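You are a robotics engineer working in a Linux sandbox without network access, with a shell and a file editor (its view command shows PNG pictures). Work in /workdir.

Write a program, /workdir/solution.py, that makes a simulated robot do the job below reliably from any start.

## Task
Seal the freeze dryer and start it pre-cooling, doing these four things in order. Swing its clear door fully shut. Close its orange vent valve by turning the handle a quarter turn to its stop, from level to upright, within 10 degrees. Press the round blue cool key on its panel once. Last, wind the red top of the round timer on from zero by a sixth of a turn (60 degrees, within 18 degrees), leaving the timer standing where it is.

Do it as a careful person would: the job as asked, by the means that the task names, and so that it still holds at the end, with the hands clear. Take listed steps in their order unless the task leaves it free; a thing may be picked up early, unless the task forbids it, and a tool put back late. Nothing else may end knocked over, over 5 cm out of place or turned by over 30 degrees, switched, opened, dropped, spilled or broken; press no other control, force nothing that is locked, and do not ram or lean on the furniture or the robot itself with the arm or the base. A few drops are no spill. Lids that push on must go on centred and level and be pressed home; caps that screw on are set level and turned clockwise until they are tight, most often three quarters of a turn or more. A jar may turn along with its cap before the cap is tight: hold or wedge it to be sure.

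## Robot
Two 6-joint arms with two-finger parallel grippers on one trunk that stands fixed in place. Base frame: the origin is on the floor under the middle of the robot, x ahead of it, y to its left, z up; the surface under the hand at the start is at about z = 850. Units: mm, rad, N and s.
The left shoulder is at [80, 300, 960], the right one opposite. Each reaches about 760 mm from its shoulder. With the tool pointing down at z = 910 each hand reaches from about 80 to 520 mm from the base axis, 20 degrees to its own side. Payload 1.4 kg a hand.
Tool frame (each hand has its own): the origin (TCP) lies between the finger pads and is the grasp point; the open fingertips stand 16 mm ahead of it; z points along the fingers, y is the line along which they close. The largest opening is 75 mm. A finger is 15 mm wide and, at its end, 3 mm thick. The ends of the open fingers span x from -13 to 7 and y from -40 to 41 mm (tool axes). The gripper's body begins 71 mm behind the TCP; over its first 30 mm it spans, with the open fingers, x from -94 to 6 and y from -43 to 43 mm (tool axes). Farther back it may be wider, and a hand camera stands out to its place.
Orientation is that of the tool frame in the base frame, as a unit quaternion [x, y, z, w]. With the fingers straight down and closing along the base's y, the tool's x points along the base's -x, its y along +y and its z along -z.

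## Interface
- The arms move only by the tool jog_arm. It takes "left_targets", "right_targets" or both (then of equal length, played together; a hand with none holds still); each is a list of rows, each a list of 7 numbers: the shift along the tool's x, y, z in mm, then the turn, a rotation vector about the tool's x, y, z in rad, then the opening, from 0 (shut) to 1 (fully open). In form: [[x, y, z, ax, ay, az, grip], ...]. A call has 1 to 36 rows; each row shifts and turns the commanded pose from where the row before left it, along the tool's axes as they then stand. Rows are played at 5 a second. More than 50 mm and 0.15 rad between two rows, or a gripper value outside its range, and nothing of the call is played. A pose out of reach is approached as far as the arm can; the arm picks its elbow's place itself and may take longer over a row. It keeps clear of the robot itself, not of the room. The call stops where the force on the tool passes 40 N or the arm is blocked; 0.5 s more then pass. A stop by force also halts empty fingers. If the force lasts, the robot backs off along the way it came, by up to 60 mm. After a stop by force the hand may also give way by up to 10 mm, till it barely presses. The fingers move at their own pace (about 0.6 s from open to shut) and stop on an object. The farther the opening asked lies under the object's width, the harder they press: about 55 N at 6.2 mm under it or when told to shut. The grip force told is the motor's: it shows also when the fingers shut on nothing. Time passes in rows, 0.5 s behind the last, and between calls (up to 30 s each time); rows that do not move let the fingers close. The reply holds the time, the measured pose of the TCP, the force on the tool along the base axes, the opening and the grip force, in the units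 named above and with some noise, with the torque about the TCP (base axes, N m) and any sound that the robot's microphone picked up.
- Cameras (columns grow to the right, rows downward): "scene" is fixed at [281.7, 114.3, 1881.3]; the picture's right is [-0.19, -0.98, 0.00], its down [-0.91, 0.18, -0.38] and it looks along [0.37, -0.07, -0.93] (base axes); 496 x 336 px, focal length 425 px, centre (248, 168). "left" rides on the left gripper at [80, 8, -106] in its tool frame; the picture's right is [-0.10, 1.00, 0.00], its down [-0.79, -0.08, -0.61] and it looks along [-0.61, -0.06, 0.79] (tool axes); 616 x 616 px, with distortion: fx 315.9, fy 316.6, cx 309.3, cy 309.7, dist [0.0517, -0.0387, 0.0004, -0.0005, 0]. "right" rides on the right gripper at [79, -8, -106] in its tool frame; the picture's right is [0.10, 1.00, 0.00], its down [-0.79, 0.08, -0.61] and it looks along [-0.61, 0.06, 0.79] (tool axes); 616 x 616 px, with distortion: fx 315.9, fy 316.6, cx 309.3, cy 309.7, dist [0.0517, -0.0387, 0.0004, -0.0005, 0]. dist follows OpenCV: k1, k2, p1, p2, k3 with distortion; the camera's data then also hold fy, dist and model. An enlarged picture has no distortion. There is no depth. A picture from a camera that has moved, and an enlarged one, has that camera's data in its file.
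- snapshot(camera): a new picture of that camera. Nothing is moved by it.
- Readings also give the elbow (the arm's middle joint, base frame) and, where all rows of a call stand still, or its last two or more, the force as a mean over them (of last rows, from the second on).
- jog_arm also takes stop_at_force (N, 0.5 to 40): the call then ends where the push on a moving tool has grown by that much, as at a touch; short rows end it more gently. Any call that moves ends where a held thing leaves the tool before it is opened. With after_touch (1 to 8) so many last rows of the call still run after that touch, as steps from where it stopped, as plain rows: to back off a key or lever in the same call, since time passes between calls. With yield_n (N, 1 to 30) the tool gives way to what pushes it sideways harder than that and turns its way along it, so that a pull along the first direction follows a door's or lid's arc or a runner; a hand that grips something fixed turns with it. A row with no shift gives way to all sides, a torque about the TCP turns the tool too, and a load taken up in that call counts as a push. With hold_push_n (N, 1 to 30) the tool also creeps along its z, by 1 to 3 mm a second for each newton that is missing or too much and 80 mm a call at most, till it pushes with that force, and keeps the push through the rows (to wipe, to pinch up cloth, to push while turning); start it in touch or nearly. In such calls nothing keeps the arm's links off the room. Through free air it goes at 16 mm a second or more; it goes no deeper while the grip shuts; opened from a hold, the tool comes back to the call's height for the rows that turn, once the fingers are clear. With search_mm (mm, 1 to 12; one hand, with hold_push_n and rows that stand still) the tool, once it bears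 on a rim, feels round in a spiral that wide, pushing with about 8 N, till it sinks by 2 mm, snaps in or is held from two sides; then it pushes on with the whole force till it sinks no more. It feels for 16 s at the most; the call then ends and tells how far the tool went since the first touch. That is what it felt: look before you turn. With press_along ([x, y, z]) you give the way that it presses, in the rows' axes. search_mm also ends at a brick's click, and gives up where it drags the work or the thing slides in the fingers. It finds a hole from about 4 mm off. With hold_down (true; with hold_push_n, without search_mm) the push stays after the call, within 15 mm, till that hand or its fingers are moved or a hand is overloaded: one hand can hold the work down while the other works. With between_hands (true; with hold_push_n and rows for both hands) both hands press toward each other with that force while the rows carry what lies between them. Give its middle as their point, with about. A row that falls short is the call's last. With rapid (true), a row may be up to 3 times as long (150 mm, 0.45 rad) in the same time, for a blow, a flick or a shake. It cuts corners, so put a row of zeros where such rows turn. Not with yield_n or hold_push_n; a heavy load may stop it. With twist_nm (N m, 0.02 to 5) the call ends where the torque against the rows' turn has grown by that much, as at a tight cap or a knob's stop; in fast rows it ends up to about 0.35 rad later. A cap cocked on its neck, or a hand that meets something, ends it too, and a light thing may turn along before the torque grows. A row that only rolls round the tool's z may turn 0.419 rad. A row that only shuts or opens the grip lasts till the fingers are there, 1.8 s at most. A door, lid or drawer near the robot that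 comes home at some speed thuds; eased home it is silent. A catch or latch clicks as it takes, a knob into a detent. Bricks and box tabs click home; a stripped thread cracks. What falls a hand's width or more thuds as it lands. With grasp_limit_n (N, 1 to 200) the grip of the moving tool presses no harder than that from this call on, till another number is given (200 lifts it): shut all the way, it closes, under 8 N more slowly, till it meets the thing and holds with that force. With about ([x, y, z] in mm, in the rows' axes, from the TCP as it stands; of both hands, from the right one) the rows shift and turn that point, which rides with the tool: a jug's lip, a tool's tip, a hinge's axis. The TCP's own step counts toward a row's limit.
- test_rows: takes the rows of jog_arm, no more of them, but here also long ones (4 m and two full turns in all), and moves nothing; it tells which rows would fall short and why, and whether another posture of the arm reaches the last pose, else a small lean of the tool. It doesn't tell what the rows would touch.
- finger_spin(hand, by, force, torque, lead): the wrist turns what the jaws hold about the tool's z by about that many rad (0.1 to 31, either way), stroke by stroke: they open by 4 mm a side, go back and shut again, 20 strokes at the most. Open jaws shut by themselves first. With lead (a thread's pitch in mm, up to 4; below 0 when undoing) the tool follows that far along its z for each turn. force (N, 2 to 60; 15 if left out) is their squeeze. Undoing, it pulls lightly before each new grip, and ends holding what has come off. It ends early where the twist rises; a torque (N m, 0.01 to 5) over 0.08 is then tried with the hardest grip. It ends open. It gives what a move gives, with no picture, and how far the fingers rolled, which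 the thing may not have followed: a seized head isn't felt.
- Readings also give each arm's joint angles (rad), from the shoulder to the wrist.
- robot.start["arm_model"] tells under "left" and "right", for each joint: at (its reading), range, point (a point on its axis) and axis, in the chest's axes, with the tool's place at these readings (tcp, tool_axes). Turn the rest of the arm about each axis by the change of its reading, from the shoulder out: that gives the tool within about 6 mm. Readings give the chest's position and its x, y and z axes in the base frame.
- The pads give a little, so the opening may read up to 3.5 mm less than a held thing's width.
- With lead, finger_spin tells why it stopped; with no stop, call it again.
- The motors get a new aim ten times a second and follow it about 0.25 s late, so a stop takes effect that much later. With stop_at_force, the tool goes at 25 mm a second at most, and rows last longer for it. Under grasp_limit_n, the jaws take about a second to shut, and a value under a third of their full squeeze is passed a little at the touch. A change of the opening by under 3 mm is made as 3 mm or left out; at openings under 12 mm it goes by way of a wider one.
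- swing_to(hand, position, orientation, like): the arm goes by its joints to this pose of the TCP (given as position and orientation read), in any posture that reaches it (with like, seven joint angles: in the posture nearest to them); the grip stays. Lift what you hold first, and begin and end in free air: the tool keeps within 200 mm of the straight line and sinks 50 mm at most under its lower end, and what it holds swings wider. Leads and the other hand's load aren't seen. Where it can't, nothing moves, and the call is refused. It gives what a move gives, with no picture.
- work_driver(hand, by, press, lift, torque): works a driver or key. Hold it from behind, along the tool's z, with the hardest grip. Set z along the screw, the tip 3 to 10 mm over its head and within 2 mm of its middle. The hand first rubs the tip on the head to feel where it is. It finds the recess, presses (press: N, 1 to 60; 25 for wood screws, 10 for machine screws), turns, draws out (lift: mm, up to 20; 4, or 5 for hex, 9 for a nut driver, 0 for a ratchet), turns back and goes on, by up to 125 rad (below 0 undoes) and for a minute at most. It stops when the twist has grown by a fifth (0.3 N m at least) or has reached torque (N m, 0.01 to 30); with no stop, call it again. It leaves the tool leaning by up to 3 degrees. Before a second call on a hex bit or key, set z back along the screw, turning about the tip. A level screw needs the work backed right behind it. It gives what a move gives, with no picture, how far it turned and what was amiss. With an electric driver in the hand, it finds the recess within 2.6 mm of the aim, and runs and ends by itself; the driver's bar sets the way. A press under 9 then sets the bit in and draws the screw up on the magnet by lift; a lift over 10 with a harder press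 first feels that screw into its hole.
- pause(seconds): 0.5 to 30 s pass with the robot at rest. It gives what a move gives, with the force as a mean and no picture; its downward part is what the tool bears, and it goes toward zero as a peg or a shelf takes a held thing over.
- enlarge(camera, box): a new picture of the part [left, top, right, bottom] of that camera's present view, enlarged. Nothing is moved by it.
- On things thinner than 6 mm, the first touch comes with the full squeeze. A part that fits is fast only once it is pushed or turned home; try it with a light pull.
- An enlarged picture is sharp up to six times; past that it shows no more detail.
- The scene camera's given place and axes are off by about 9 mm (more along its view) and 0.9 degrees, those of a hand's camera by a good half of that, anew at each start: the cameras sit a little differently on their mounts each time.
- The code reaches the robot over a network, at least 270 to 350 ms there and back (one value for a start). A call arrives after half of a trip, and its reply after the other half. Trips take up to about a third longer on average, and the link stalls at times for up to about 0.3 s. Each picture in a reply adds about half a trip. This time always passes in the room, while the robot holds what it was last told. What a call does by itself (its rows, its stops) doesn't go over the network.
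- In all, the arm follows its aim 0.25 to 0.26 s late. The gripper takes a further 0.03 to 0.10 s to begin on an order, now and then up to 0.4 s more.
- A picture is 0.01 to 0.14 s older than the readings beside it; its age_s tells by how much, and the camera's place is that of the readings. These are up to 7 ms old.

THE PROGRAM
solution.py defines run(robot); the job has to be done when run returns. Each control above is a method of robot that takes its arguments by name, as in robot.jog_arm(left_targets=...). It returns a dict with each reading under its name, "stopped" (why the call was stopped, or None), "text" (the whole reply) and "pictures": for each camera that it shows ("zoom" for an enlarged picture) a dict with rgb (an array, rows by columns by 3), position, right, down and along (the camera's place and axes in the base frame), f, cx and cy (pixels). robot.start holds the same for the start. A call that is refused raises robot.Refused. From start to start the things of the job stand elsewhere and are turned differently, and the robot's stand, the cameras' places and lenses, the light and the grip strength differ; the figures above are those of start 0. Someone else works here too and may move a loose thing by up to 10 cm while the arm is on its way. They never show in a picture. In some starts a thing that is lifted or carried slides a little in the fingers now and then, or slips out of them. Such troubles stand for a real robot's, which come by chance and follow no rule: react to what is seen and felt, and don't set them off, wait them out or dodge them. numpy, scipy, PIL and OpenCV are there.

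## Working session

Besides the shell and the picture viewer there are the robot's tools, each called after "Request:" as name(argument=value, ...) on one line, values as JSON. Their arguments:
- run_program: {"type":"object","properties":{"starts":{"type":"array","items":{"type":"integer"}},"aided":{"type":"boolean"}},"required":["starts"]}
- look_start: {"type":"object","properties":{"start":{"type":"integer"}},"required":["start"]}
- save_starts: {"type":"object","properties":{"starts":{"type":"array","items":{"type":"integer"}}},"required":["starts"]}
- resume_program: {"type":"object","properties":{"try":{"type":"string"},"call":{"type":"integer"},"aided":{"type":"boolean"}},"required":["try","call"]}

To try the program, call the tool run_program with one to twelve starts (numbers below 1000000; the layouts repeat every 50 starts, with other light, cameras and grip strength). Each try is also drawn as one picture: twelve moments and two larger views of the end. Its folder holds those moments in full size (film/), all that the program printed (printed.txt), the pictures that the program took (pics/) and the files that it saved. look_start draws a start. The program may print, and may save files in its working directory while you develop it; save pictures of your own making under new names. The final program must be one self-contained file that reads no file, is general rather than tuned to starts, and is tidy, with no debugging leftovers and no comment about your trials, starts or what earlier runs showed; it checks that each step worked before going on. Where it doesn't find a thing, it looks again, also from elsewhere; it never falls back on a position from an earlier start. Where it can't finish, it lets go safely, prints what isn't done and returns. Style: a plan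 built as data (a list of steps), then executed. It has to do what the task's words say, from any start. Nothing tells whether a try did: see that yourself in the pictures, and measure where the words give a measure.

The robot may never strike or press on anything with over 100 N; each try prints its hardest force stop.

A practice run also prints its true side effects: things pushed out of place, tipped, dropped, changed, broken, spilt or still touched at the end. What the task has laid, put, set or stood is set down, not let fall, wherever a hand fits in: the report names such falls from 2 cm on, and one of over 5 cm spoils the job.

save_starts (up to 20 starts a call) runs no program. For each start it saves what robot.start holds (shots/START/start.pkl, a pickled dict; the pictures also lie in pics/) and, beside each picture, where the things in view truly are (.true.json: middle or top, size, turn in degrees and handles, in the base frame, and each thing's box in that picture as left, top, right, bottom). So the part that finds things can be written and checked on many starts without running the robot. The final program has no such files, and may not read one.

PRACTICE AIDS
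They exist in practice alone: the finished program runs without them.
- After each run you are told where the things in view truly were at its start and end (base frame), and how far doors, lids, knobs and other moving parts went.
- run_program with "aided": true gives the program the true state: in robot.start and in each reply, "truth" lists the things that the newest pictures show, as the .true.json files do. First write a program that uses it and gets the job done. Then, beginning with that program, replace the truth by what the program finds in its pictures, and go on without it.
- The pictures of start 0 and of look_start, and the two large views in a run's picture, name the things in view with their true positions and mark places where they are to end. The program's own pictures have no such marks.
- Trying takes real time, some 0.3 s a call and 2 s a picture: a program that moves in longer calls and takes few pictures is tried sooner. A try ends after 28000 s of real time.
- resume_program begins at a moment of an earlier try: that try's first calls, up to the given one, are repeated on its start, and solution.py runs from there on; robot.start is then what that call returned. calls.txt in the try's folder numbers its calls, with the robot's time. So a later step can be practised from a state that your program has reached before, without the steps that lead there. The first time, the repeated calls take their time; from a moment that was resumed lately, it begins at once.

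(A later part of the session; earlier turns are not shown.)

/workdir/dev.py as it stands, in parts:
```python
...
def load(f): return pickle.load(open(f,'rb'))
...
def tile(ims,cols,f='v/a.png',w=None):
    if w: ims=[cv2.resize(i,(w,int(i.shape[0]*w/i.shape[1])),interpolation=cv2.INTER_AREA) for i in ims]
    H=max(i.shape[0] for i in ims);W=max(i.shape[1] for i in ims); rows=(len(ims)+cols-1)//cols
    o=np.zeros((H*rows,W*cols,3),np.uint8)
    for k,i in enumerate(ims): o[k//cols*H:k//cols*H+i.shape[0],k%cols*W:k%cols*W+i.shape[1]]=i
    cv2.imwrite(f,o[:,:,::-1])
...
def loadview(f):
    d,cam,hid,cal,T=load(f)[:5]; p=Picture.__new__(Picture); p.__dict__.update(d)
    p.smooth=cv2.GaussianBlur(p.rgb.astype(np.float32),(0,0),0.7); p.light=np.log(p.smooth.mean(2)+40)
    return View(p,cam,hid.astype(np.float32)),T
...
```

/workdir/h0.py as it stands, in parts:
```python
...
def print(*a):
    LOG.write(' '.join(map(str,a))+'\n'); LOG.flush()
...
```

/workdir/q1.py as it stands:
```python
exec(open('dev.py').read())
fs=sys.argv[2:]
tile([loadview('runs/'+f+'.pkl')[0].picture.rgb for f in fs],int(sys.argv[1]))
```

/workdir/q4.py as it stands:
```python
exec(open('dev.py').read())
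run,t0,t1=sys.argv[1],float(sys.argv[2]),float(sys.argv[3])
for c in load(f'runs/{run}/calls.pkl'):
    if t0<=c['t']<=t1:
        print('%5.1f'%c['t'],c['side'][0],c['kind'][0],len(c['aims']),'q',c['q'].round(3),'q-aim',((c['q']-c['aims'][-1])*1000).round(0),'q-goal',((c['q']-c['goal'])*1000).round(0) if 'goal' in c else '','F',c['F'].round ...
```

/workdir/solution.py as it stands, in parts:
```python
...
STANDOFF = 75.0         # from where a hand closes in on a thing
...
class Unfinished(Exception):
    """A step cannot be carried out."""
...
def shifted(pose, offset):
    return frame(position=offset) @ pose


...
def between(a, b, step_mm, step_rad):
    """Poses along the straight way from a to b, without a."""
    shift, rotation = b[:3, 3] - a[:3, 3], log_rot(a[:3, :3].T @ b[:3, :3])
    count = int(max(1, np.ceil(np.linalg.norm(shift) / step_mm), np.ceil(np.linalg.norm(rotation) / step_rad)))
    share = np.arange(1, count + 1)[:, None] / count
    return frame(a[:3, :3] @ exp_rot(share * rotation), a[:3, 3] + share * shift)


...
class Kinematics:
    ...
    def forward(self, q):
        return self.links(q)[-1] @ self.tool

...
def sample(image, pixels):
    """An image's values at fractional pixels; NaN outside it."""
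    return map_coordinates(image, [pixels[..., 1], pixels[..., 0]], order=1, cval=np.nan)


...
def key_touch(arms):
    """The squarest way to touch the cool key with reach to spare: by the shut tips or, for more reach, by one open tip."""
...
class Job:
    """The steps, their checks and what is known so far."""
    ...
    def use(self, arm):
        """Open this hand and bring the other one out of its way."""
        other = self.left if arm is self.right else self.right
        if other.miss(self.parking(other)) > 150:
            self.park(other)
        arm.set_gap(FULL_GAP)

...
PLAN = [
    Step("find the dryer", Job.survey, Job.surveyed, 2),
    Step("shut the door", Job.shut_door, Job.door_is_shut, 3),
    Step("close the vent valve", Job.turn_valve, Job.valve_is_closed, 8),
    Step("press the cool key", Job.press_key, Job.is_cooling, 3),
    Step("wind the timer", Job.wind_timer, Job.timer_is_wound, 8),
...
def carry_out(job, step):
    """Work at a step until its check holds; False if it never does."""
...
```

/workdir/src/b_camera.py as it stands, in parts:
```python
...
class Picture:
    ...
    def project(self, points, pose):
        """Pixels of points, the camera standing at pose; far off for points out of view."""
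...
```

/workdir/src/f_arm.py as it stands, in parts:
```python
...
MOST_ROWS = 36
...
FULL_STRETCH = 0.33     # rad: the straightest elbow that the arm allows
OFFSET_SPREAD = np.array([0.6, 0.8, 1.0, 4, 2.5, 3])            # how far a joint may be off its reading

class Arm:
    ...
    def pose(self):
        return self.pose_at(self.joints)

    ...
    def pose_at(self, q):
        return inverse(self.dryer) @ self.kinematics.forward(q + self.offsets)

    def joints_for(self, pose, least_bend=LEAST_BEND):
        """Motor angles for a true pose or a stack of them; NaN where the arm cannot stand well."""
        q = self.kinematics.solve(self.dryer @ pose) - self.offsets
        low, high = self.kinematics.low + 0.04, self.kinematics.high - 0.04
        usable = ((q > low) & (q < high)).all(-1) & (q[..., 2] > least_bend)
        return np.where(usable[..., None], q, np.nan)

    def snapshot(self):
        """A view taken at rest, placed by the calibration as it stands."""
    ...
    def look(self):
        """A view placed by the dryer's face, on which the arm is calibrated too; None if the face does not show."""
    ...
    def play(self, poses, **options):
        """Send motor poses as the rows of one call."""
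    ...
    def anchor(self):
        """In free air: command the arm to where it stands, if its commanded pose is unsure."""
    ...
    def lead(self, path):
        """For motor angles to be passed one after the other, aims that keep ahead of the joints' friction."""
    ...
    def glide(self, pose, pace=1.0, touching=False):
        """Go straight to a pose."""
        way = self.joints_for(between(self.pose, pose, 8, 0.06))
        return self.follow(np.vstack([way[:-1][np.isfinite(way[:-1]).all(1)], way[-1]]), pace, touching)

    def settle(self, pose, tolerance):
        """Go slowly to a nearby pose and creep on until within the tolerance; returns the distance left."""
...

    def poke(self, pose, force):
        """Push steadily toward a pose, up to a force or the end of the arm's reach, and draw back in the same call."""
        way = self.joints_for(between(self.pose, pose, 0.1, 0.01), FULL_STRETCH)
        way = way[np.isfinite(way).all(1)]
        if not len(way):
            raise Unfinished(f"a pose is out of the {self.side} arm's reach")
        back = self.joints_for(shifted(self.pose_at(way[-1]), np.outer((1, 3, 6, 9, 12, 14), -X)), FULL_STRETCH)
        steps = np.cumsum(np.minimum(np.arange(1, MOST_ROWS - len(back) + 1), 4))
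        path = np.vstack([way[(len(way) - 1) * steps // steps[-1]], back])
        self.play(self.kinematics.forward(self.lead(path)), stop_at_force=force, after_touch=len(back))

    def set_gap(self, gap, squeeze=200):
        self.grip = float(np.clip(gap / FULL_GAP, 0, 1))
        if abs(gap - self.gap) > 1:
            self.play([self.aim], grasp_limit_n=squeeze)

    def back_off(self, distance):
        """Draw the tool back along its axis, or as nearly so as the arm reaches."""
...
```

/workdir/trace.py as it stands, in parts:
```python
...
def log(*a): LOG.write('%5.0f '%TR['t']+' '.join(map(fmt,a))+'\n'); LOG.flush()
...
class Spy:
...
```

```bash
cd /workdir && python3 q1.py 3 027_start13/v06 027_start13/v08 027_start13/v09; python3 - <<'E'
import json
t=json.load(open('/workdir/shots/13/pics/000_scene.true.json'))
for x in t['things']: print(x)
E
```

```text
{'name': 'freeze dryer door', 'centre': [700.0, 179.0, 1030.0], 'handles': [[595.0, 123.0, 1030.0]], 'moves': 'turns', 'axis': [0.0, 0.0, -1.0], 'pivot': [786.0, 282.0, 1030.0], 'now': 40.0, 'shut_open': [0.0, 115.0], 'box': [144, 47, 239, 183]}
{'name': 'vent valve', 'centre': [775.0, -100.0, 928.0], 'handles': [[773.0, -100.0, 928.0]], 'moves': 'turns', 'axis': [-1.0, 0.0, 0.0], 'pivot': [786.0, -100.0, 928.0], 'now': 90.0, 'shut_open': [0.0, 90.0], 'box': [314, 121, 334, 133]}
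{'name': 'cool key', 'centre': [796.0, -32.0, 1062.0], 'handles': [[792.0, -32.0, 1062.0]], 'moves': 'slides', 'axis': [1.0, 0.0, 0.0], 'now': -0.0, 'shut_open': [0.0, 2.0], 'box': [298, 85, 309, 91]}
{'name': 'dial', 'centre': [657.0, -149.0, 898.0], 'moves': 'turns', 'axis': [0.0, 0.0, -1.0], 'pivot': [657.0, -149.0, 889.0], 'now': 0.0, 'shut_open': [0.0, 355.0], 'box': [324, 168, 352, 196]}
{'name': 'kitchen timer', 'centre': [657.0, -149.0, 867.0], 'size': [62.0, 62.0, 34.0], 'yaw': 32.0, 'tilt': 0, 'foot_top_z': [850.0, 884.0], 'box': [322, 180, 346, 199]}
{'name': 'left cupboard door', 'centre': [429.0, 264.0, 460.0], 'handles': [[382.0, 97.0, 647.0]], 'moves': 'turns', 'axis': [0.0, 0.0, -1.0], 'pivot': [420.0, 479.0, 460.0], 'now': 0.0, 'shut_open': [0.0, 108.0]}
{'name': 'right cupboard door', 'centre': [429.0, -164.0, 460.0], 'handles': [[382.0, 4.0, 647.0]], 'moves': 'turns', 'axis': [0.0, 0.0, 1.0], 'pivot': [420.0, -378.0, 460.0], 'now': 0.0, 'shut_open': [0.0, 108.0]}
```

View /workdir/v/a.png

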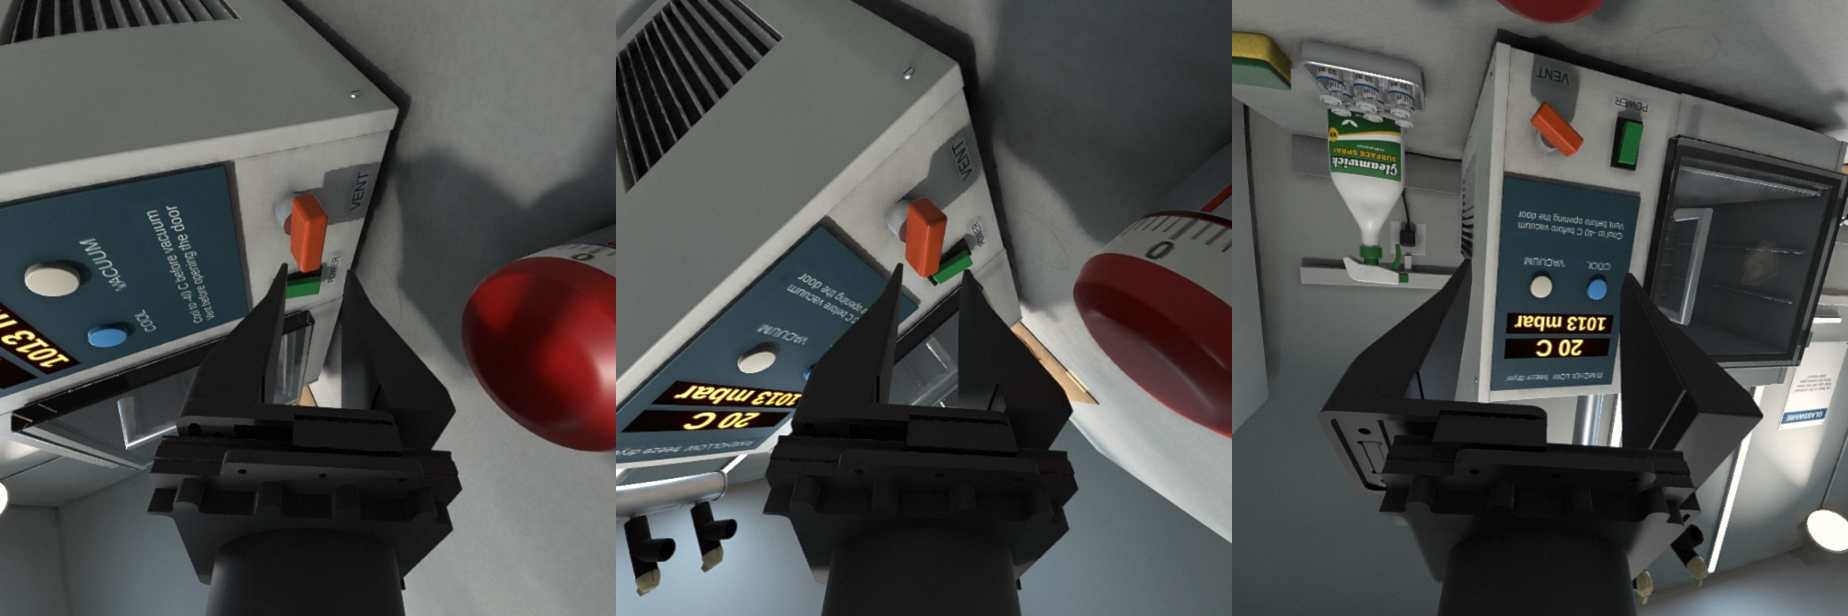

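```bash
cd /workdir && sed -n 28,75p runs/027_start5/log.txt | cut -c1-220; sed -n 1,45p runs/027_start15/log.txt | cut -c1-200
```

```text
  126 look v06 r 207 0.93 moved [ 1.1 -1.9 -1.5 -0.2 -0.6  1.7] D [ 760.5   66.  1061.6] [ 0.   0.3 -0.5 -1.3  0.8 -3. ]
  126 valve_angle 91.0 
  126 == close the vent valve True (0.0 -0.0 -0.0 0.0 (360.0 -122.0) 60.0)
  126 key_touch (left 0 [-24.3   3.4   3.5]) 
  136 travel r [-383.8 -381.3   23.5] F [1.5 0.8 2.5] gap 74.9 bend 2.27  err [-0.7 -0.1  3.5 -0.5 -1.9 -0.4]
  145 travel l [-100.2    3.7    4. ] F [-5.6  3.6  0.4] gap 0.0 bend 1.59  err [-0.9  0.3  0.5 -0.9 -0.7  0.5]
  145 look v07 l 146 0.85 moved [-10.7 -17.7  -0.2  -4.4  -0.9   4.8] D [ 749.9   74.4 1060.9] [0.  0.4 0.  0.9 2.4 0.8]
  145 look v08 l 115 0.80 moved [-1.4 -6.7 -0.2 -0.4  0.1  2.7] D [ 750.7   79.5 1060.4] [-0.   0.5  0.   0.9  2.9  0.8]
  156 settle l [-37.5   3.8   3.2] F [-6.5  3.   0.2] gap 0.0 bend 1.20  err [-1.2  0.4 -0.4  0.7  0.3 -0.4]
  164 poke l [-31.7   3.9  -0.1] F [ 8.4 -4.   0. ] gap 0.0 bend 1.15 (heard: click) [-18.3   3.4   3.5]
  169 back_off l [-94.2   2.8  -6.7] F [ 4.8 -1.4 -0.1] gap 0.0 bend 1.56 
  179 travel l [-369.7  245.7   23.9] F [ 2.5 -0.9  2.5] gap 74.5 bend 2.26  err [-0.4  0.   3.9  1.1 -1.7 -0. ]
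  186 travel r [-169.2 -109.7  -21.7] F [-4.8 -3.3 -1.3] gap 74.9 bend 1.39  err [ 0.8  0.3 -1.7  0.4 -0.1  0.2]
  186 look v09 r 202 0.91 moved [ 0.5 -0.8 -0.8 -0.2 -0.7  0.8] D [ 760.6   65.7 1061.8] [ 0.   0.3 -0.5 -1.3  0.8 -3. ]
  186 display_width 0.44 
  190 travel r [-167.8 -109.1  -14.8] F [3.2 1.4 1. ] gap 74.9 bend 1.37  err [ 2.2  0.9  5.2  1.1 -1.6  0. ]
  190 look v10 r 210 0.95 moved [ 0.3 -0.5 -1.3 -0.2 -0.5  1. ] D [ 760.8   65.5 1061.7] [-0.   0.3 -0.5 -1.3  0.8 -3. ]
  190 display_width 0.45 
  190 key_touch (left 0 [-24.3   3.4   3.5]) 
  200 travel r [-383.8 -381.2   22.4] F [2.8 0.7 1.6] gap 74.9 bend 2.27  err [-0.9  0.3  2.4 -0.7 -1.9 -0.2]
  209 travel l [-99.2   3.3   4.7] F [-4.7  2.1  0.2] gap 0.0 bend 1.57  err [ 0.1 -0.1  1.1 -0.5 -0.  -1.3]
  209 look v11 l 144 0.86 moved [-0.2  0.5 -0.5  0.2 -0.3  2.2] D [ 750.2   76.6 1060.8] [0.  0.4 0.1 0.9 2.6 0.8]
  209 look v12 l 114 0.79 moved [-0.9 -4.2 -0.5 -0.3 -0.3  1.3] D [ 750.5   79.5 1060.8] [0.  0.4 0.1 0.9 2.9 0.8]
  219 settle l [-36.6   3.    3.9] F [-7.   2.3 -0.8] gap 0.0 bend 1.19  err [-0.3 -0.4  0.4 -0.4 -0.4  0.3]
  228 poke l [-28.3   3.9  -4.9] F [ 7.7 -4.   0.8] gap 0.0 bend 1.13 (heard: click) [-15.3   3.4   3.5]
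  233 back_off l [-90.6   3.9 -11.2] F [ 5.4 -1.9  0.3] gap 0.0 bend 1.54 
  245 travel l [-369.1  247.1   22.5] F [ 2.9 -1.4  1. ] gap 75.1 bend 2.26  err [ 0.1  1.7  2.5 -0.2 -2.1  0.2]
  252 travel r [-169.9 -110.3  -21.3] F [-4.  -2.6 -1.9] gap 74.9 bend 1.38  err [ 0.1 -0.3 -1.3 -0.   1.2 -0.2]
  252 look v13 r 204 0.92 moved [ 0.7 -1.  -0.9 -0.1 -0.6  0.7] D [ 760.6   65.7 1062. ] [ 0.   0.3 -0.5 -1.3  0.8 -3. ]
  252 display_width 0.34 
  256 travel r [-169.2 -108.9  -18.9] F [ 0.3 -0.6  0.1] gap 74.9 bend 1.38  err [ 0.8  1.1  1.1  0.6 -0.3  0.5]
  256 look v14 r 207 0.93 moved [ 0.3 -0.1 -0.9  0.1 -0.3  0.3] D [ 760.6   65.7 1061.8] [ 0.   0.3 -0.5 -1.4  0.8 -3. ]
  256 display_width 0.32 
  256 key_touch (left 0 [-24.3   3.4   3.5]) 
  266 travel r [-383.3 -381.6   22.7] F [2.2 0.2 2.2] gap 74.9 bend 2.27  err [-0.4 -0.2  2.7 -0.6 -2.   0.3]
  275 travel l [-98.3   3.7   3.1] F [-4.7  2.7  0.5] gap 0.0 bend 1.57  err [ 1.   0.4 -0.5 -1.  -0.4  0.6]
  275 look v15 l 141 0.85 moved [-0.3  0.2 -0.3  0.1  0.1  2. ] D [ 750.3   77.8 1060.7] [0.  0.4 0.1 0.9 2.8 0.8]
  275 look v16 l 131 0.90 moved [-0.4 -2.9 -0.2 -0.2 -0.2  0.4] D [ 750.4   79.8 1060.9] [0.  0.4 0.1 0.9 3.  0.8]
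  285 settle l [-35.    3.2   3.3] F [-7.6  2.9 -1.1] gap 0.0 bend 1.18  err [ 1.3 -0.2 -0.2 -0.1 -0.9 -0.2]
  293 poke l [-26.2   2.2  -2.1] F [ 4.8 -3.1 -2. ] gap 0.0 bend 1.11 (heard: click) [-12.3   3.4   3.5]
  299 back_off l [-87.7   3.1  -7.8] F [ 5.3 -2.1 -0.6] gap 0.0 bend 1.53 
  311 travel l [-368.8  246.8   21.1] F [ 2.1 -1.   1.7] gap 74.9 bend 2.26  err [ 0.4  1.9  1.1 -1.3 -0.1 -0.4]
  318 travel r [-170.  -110.1  -20.3] F [-4.8 -2.8 -1.9] gap 74.9 bend 1.38  err [ 0.  -0.1 -0.3 -0.3  0.5  0.4]
  318 look v17 r 200 0.90 moved [ 0.4 -0.5 -0.8 -0.1 -0.6  0.4] D [ 760.7   65.6 1062.1] [-0.   0.3 -0.5 -1.4  0.8 -3. ]
  318 display_width 0.80 
  318 == press the cool key True (0.0 -0.0 -0.0 0.0 (360.0 -122.0) 60.0)
  318 spot_timer [ 361.2 -115.8  844.8] 
  326 travel r [-451.  -216.4  -18.4] F [3.  1.5 1.3] gap 74.9 bend 1.81  err [-1.4  0.1 -1.  -0.2  1.3  1.8]
    0 look v01 l NONE
    0 look v02 l 160 0.55 moved [-747.7   33.6   -2.1   -4.7    1.    -3.2] D [ 751.9  -28.2 1062.6] [-0.  -0.1  0.   0.1 -0.4  1.3]
    0 look v03 r 253 0.88 moved [-755.7   34.2   -4.4    3.     6.2   -3.4] D [ 745.9  -25.1 1063.2] [ 0.  -0.   0.1  1.4 -0.3  0.8]
    0 door_angle 40.0 
    0 spot_timer [ 727.5 -114.2  849. ] 
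    0 == find the dryer True (40.0 90.0 -0.0 0.0 (700.0 -120.0) 178.0)
   34 travel l [-203.3  254.    -7.8] F [ 0.6 -0.3  3. ] gap 74.9 bend 2.16  err [ 0.7  0.3 -0.7  0.2  1.2 -0.7]
   51 follow l [-49.1 150.1 -10.6] F [-5.7  2.1 -1.5] gap 0.0 bend 1.31 (heard: click)
   59 back_off l [-120.4  152.4   -5.6] F [ 4.5 -1.2  0.4] gap 0.0 bend 1.68 
   72 travel l [-365.5  360.8   22.5] F [ 2.7 -0.6  1.4] gap 74.9 bend 2.26  err [ 0.6  0.2  2.5  1.6 -2.7  0.5]
   76 travel r [-260.1 -139.    -3. ] F [-2.6 -0.9 -0.9] gap 74.9 bend 1.98  err [-0.1  1.  -3.  -0.5  1.9  0. ]
   76 look v04 r 178 0.89 moved [-0.1  1.5 -1.6 -0.3 -0.5 -0.9] D [ 744.5  -23.8 1063.1] [ 0.   0.1  0.1  1.5 -0.4  0.6]
   76 door_angle 1.0 
   76 == shut the door True (0.0 90.0 -0.0 0.0 (700.0 -120.0) 178.0)
   81 travel r [-169.6 -109.1  -21.2] F [-4.8 -1.1 -1.4] gap 74.9 bend 1.66  err [ 0.4  0.9 -1.2  0.6 -0.7  0.4]
   81 look v05 r 205 0.92 moved [-0.1  1.7  0.4 -0.3 -0.1  0.5] D [ 747.4  -28.8 1062.1] [-0.   0.2 -0.   1.3  0.1  0.8]
   81 valve_angle 1.0 
   81 spot_timer [ 729.  -115.   846.5] 
   81 spot_timer [ 730.2 -115.8  843.6] 
   89 travel r [-122.1 -111.6  -44. ] F [-5.  -0.7 -0.5] gap 74.9 bend 1.01  err [ 0.6  1.1  2.4 -0.1 -1.2  0. ]
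   89 spot_timer [ -47.9  -89.7 -211.4] 
   89 valve_stroke (-1.4 (-8 20 -90 13) 96.0) 4.3s
   89 valve_stroke (-3.7 (22 16 0 0) 16.8) 4.0s
   89 valve_stroke (5.8 (-2 30 -90 13) 96.0) 4.1s
   89 valve_stroke (6.4 (-8 12 -90 13) 96.0) 4.1s
   89 valve_stroke (-3.7 (28 18 0 0) 32.7) 4.0s
   89 valve_stroke (11.1 (-2 30 -90 13) 96.0) 4.1s
   89 valve_stroke (12.6 (-2 16 -90 13) 96.0) 4.0s
   89 timer_nudge [ -0. -30.   0.] 24.3s
   89 winding_stroke (18.6 right 34 25.3 0.0) 
  123 travel r [-109.6 -119.1 -114.9] F [-3.3 -0.1 -1.6] gap 74.9 bend 1.37  err [ 0.2 -0.2 -0.7  1.   0.  -1.2]
  123 spot_timer [ -45.4  -87.1 -210. ] 
  123 spot_timer [ -47.4  -84.8 -210.2] 
  136 settle r [ -53.7  -87.3 -154.5] F [-8.1 -2.3 -0.6] gap 74.9 bend 0.96  err [-0.6  0.2  0.4 -0.9 -0.6  0.6]
  138 grip r [ -53.1  -88.2 -153.8] F [-14.3  -3.9   0. ] gap 60.4 bend 0.95 
  141 settle r [ -52.5 -114.9 -152.7] F [ 8.3  3.6 -0.1] gap 60.4 bend 1.01  err [ 0.6  3.3  1.1  1.5 -1.3  2.7]
  148 back_off r [-109.4 -146.  -115.1] F [ 5.5  2.5 -0.3] gap 74.9 bend 1.38 
  151 travel r [-170.2 -109.8  -19. ] F [4.6 1.3 0.8] gap 74.9 bend 1.65  err [-0.2  0.2  1.   0.3 -0.4  0.1]
  151 look v09 r 195 0.89 moved [ 0.2  0.1 -0.7 -0.2  0.   0.1] D [ 747.4  -28.5 1061.9] [ 0.   0.3 -0.   1.3  0.1  0.8]
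  151 valve_angle 1.0 
  151 spot_timer [ 728.3 -137.7  846.7] 
  151 spot_timer [ 728.2 -137.8  846.4] 
  158 travel r [-144.5 -137.4  -45.1] F [-5.  -0.9 -2.2] gap 74.9 bend 1.22  err [-0.1 -0.  -0.4  0.3  0.1 -0.2]
  158 spot_timer [ -46.3 -111.  -213.9] 
  158 valve_stroke (7.7 (-2 14 -90 13) 96.0) 4.0s
```

```bash
cd /workdir && cat > q11.py <<'E'
exec(open('dev.py').read())
ims=[]
for f in sys.argv[1:]:
    v,T=loadview('runs/'+f+'.pkl')
    a,u=np.meshgrid(np.linspace(45,-110,465),np.linspace(110,-30,420))
    px=v.picture.project(np.stack([np.full_like(u,-4.3),a,u],-1),v.camera).astype(np.float32)
    im=cv2.remap(v.picture.rgb,px[...,0],px[...,1],cv2.INTER_CUBIC); cv2.putText(im,f,(5,20),0,0.6,(0,255,0),2); ims.append(im)
tile(ims,4)
E
python3 q11.py 027_start5/v06 027_start5/v08 027_start5/v09 027_start5/v10 027_start5/v12 027_start5/v13 027_start5/v16 027_start5/v17; python3 q4.py 027_start5 156 170;  python3 q4.py 027_start5 219 230; python3 q4.py 027_start5 285 295; ls runs/027_start5; grep -n "" runs/027_start5/calls.txt | sed -n 60,80p | cut -c1-200
```

```text
164.0 l p 36 q [ 0.42  0.83  1.15 -0.48  1.96 -0.04] q-aim [  0.  16. -12.  16.   5.  -5.] q-goal  F [ 8. -4.  0.] heard: click
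169.2 l f 22 q [ 0.47  0.6   1.56 -0.66  2.   -0.04] q-aim [-4. 15. -4.  6. -9.  2.] q-goal [-1.  6.  3. -4. -5.  5.] F [ 5. -1. -0.] 
219.3 l f 12 q [ 0.42  0.8   1.19 -0.5   1.95 -0.04] q-aim [  5. -17.  15. -11.   6.  -2.] q-goal [ 1. -0.  1. -3.  3.  1.] F [-7.  2. -1.] 
227.5 l p 36 q [ 0.42  0.84  1.13 -0.47  1.95 -0.04] q-aim [ -0.  23. -11.  14.   6.  -1.] q-goal  F [ 8. -4.  1.] heard: click
285.3 l f 12 q [ 0.42  0.81  1.18 -0.51  1.95 -0.04] q-aim [  1.  -8.   9. -20.   1.  -0.] q-goal [-1.  6. -6. -5. -2. -1.] F [-8.  3. -1.] 
293.4 l p 36 q [ 0.42  0.85  1.11 -0.46  1.95 -0.04] q-aim [-0. 19. -9. 10.  1. -0.] q-goal  F [ 5. -3. -2.] heard: click
calls.pkl
calls.txt
film
film.png
log.txt
pics
printed.txt
solution.py
v01.pkl
v02.pkl
v03.pkl
v04.pkl
v05.pkl
v06.pkl
v07.pkl
v08.pkl
v09.pkl
v10.pkl
v11.pkl
v12.pkl
v13.pkl
v14.pkl
v15.pkl
v16.pkl
v17.pkl
v18.pkl
v19.pkl
v20.pkl
v21.pkl
60:60 189.8 s jog_arm
61:61 191.6 s pause
62:62 191.9 s snapshot
63:63 199.7 s jog_arm
64:64 201.3 s jog_arm
65:65 209.1 s jog_arm
66:66 211.0 s pause
67:67 211.3 s snapshot
68:68 213.7 s jog_arm
69:69 215.6 s pause
70:70 215.9 s snapshot
71:71 219.3 s jog_arm
72:72 227.5 s jog_arm
73:73 232.8 s jog_arm
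74:74 234.2 s jog_arm
75:75 239.5 s jog_arm
76:76 244.7 s jog_arm
77:77 252.1 s jog_arm
78:78 254.0 s pause
79:79 254.3 s snapshot
80:80 255.9 s jog_arm
```

View /workdir/v/a.png

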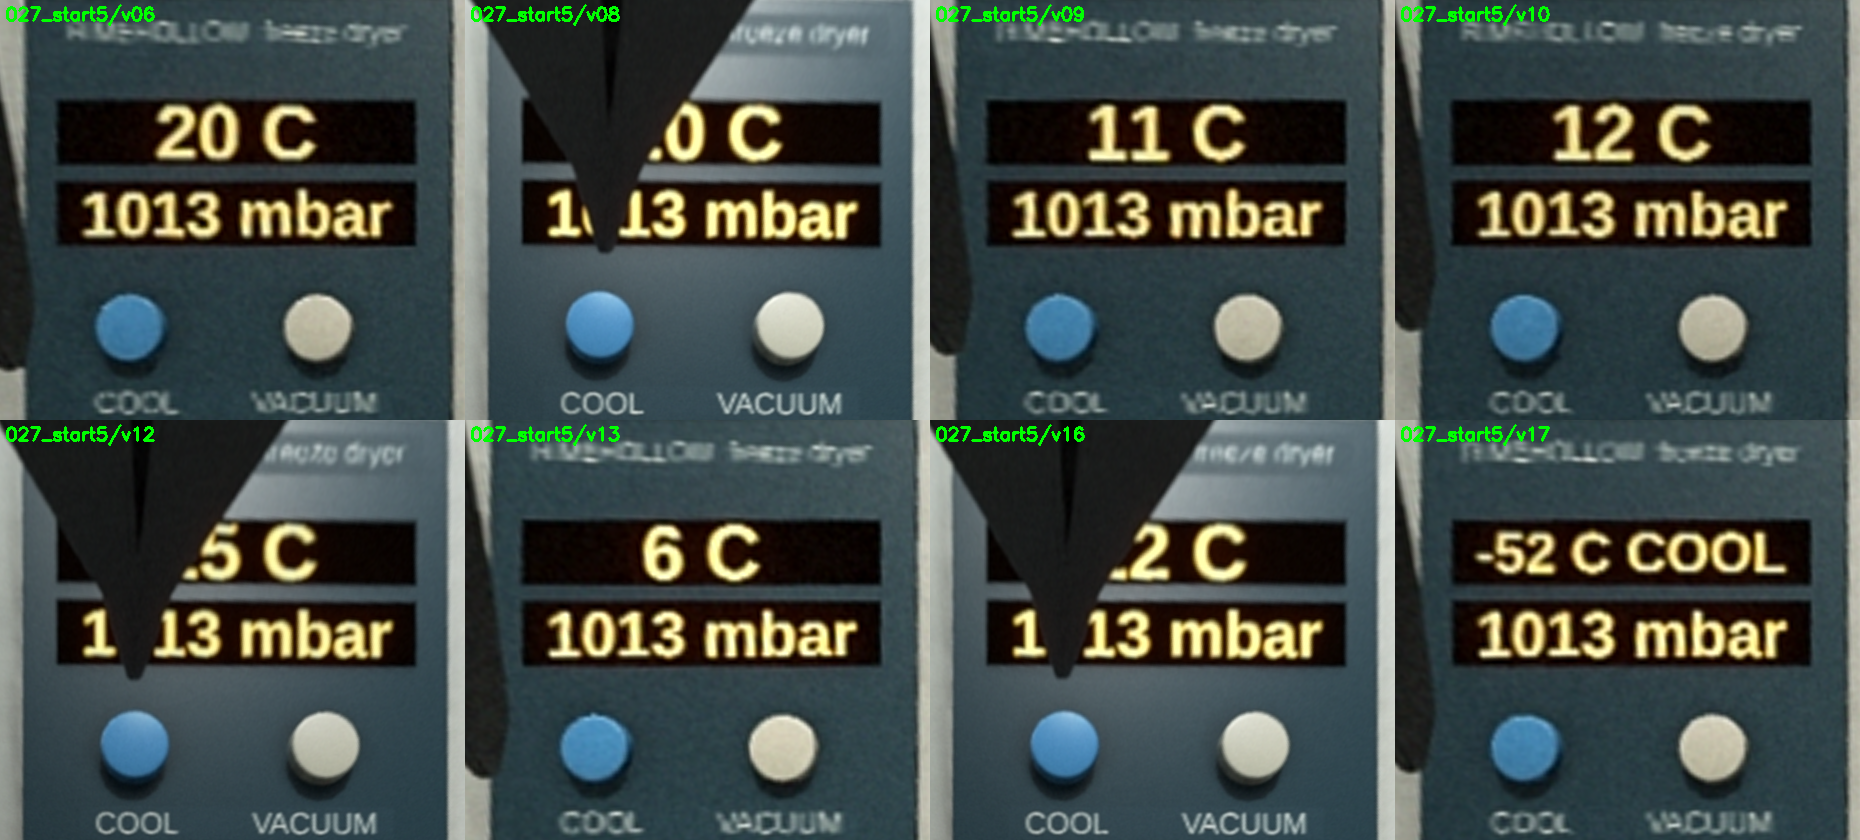

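```bash
cd /workdir && grep -H "poke" runs/02[2-7]_*/log.txt | cut -c1-200 | sed 's/runs\///; s/\/log.txt//' ; cat mk.sh; ls *.py
```

```text
023_start0:  235 poke l [-36.5   9.2 -27.4] F [14.  -5.8  0.8] gap 75.0 bend 0.68 (a touch in row 30; it went on from row 31) [-21.7   9.5 -40.6]
023_start0:  309 poke l [-42.1  15.6  45.4] F [12.7 -5.3  0.5] gap 75.0 bend 0.70 (a touch in row 30; it went on from row 31) [-24.   13.2  33.4]
023_start0:  378 !! poke Unfinished('the left arm was stopped: stopped in row 30 (left hand): the force on the tool passed its limit at 40 N (the readings are from after the stop); the co
023_start11:  216 poke r [-29.7   3.8  -5.7] F [15.3  5.6 -0.2] gap 0.0 bend 0.84 (heard: click) [-18.    3.5  -1.9]
023_start12:  216 poke r [-42.5  -8.5 -34.4] F [ 9.5  2.8 -0.4] gap 75.1 bend 0.87 (a touch in row 21; it went on from row 31 heard: click) [-22.   -8.3 -40.9]
023_start13:  304 poke r [-47.2 -12.2  41.2] F [ 8.1  2.5 -1. ] gap 75.2 bend 0.84 (a touch in row 25; it went on from row 31 heard: click) [-27.7 -10.9  33.1]
023_start15:  259 poke r [-32.   -3.1  -9.2] F [13.   6.7  0.8] gap 0.0 bend 0.97 (heard: click) [-18.   -3.5  -8.9]
023_start16:  147 poke r [-31.5  -3.2 -11.8] F [12.7  5.7  0.8] gap 0.0 bend 1.15 (heard: click) [-18.   -3.3  -9.2]
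027_start0:  227 poke l [-40.1  14.7  34.7] F [13.6 -5.3  0.1] gap 75.0 bend 0.70  [-27.3  12.3  33.3]
027_start0:  302 poke l [-37.9  17.6  32.6] F [ 1.1 -0.4  0.2] gap 75.0 bend 0.66 (a touch in row 31; it went on from row 32) [-24.3  16.   31.7]
027_start0:  367 !! poke Unfinished('the left arm was stopped: stopped in row 31 (left hand): the force on the tool passed its limit at 40 N (the readings are from after the stop); the co
027_start10:  171 poke r [-30.2  -3.6  -0.7] F [9.7 5.  1. ] gap 0.0 bend 0.85 (heard: click) [-18.3  -3.5   3.7]
027_start15:  230 poke r [-37.6  -2.2   8.8] F [7.6 3.6 0.3] gap 0.0 bend 1.02 (a touch in row 27; it went on from row 31 heard: click) [-18.3  -3.5   3.7]
027_start17:  169 poke r [-46.6 -16.4  35.3] F [10.6  3.7 -0.3] gap 74.7 bend 0.82 (a touch in row 27; it went on from row 31 heard: click) [-27.3 -15.8  31.3]
027_start18:  168 poke l [-31.2   3.5  -1.8] F [ 9.3 -4.1 -0.1] gap 0.0 bend 1.13 (heard: click) [-18.3   3.3   3.5]
027_start5:  164 poke l [-31.7   3.9  -0.1] F [ 8.4 -4.   0. ] gap 0.0 bend 1.15 (heard: click) [-18.3   3.4   3.5]
027_start5:  228 poke l [-28.3   3.9  -4.9] F [ 7.7 -4.   0.8] gap 0.0 bend 1.13 (heard: click) [-15.3   3.4   3.5]
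027_start5:  293 poke l [-26.2   2.2  -2.1] F [ 4.8 -3.1 -2. ] gap 0.0 bend 1.11 (heard: click) [-12.3   3.4   3.5]
027_start7:  212 poke r [-31.   -4.5   1.1] F [12.6  7.1  0.9] gap 0.0 bend 1.03 (heard: click) [-18.3  -3.5   3.7]
#!/bin/bash
cd /workdir; if [ "$1" = final ]; then cat src/[a-y]_*.py > solution.py; else cat src/[a-y]_*.py trace.py > solution.py; fi
an1.py
an2.py
an3.py
an4.py
an5.py
an6.py
ba.py
ba2.py
ba3.py
ba4.py
ba5.py
ba6.py
cam0.py
dev.py
e1.py
e2.py
e3.py
e4.py
e5.py
e6.py
e7.py
e8.py
e9.py
fit0.py
h0.py
h1.py
lib0.py
mont.py
q1.py
q10.py
q11.py
q2.py
q3.py
q4.py
q5.py
q6.py
q7.py
q8.py
q9.py
r1.py
r2.py
r3.py
r4.py
r5.py
r6.py
r7.py
r8.py
r9.py
solution.py
tab.py
trace.py
zz.py
```

```bash
cd /workdir && python3 - <<'E'
import re
s=open('src/f_arm.py').read()
old=s[s.index("    def poke(self"):s.index("    def set_gap")]
new='''    def poke(self, pose, force):
        """Push steadily toward a pose, up to a force or the end of the arm's reach, and spring back in the same call."""
        way = self.joints_for(between(self.pose, pose, 0.1, 0.01), FULL_STRETCH)
        way = way[np.isfinite(way).all(1)]
        if not len(way):
            raise Unfinished(f"a pose is out of the {self.side} arm's reach")
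        line = self.joints_for(shifted(self.pose_at(way[-1]), np.outer(np.arange(0, 60, 0.1), -X)), 0)
        back = line[np.searchsorted(line[:, 2], way[-1, 2] + RECOIL).clip(0, len(line) - 1)]
        steps = np.cumsum(np.minimum(np.arange(1, MOST_ROWS - len(back) + 1), 4))
        path = np.vstack([way[(len(way) - 1) * steps // steps[-1]], back])
        self.play(self.kinematics.forward(self.lead(path)), stop_at_force=force, after_touch=len(back))

'''
s=s.replace(old,new)
s=s.replace("OFFSET_SPREAD =","RECOIL = np.array([0.04, 0.11, 0.18, 0.24, 0.28, 0.3])          # rad by which the elbow bends back, row by row\nOFFSET_SPREAD =")
open('src/f_arm.py','w').write(s)
E
cat > keytest.py <<'E'

def lit(view):
    across, up = np.meshgrid(np.linspace(-91, 23, 115), np.linspace(59, 73, 15))
    pixels = view.picture.project(np.stack([np.full_like(up, -4.3), across, up], -1), view.camera)
    glow = sample(view.picture.smooth[..., 0] - view.picture.smooth[..., 2], pixels)
    ok = (sample(view.hidden, pixels) == 0).all(0)
    on = (glow > 60).sum(0) >= 2
    edge = np.r_[0:22, 95:115]
    return bool((on & ok)[edge].sum() > 3) if ok[edge].sum()>10 else None
def run(robot):
    robot=Spy(robot); job=Job(robot); rng=np.random.default_rng(1)
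    carry_out(job,PLAN[0]); carry_out(job,PLAN[1]); state_=False; res=[]
    for arm in job.arms[::-1]:
        job.use(arm)
        try: _,gap,pose=key_touch([arm])
        except Unfinished: continue
        try:
            arm.set_gap(gap)
            for distance, move in ((STANDOFF, arm.travel), (35, arm.glide)):
                move(shifted(pose, -distance * X)); arm.look()
            _,gap2,pose2=key_touch([arm])
            for k in range(NP):
                off=rng.uniform(-1,1,3)*(2,2,2); depth,force=VAR[k%len(VAR)]
                p=shifted(pose,off)
                arm.settle(shifted(p,-12*X),2.5)
                try: arm.poke(shifted(p,depth*X),force); txt=[l for l in arm.reply['text'].split('\n') if 'touch' in l or 'heard' in l]
                except Unfinished as e: txt=str(e)[:80]
                end=arm.pose[:3,3]-pose[:3,3]
                arm.glide(shifted(pose,-50*X),0.7); arm.anchor()
                now=lit(arm.snapshot()); 
                res.append(f"{arm.side[0]} gap{gap:.0f} bend {arm.joints_for(pose,0)[2]:.2f} d{depth} f{force} toggled {now!=state_ if now is not None else None} end {end} {txt}")
                state_=now; open('res.txt','w').write('\n'.join(res)+'\n')
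            arm.back_off(30)
        except Unfinished as e: log('fail',e)
NP=8; VAR=[(14,20)]
E
cat src/[a-y]_*.py trace.py keytest.py > solution.py
```

```text
(no output)
```

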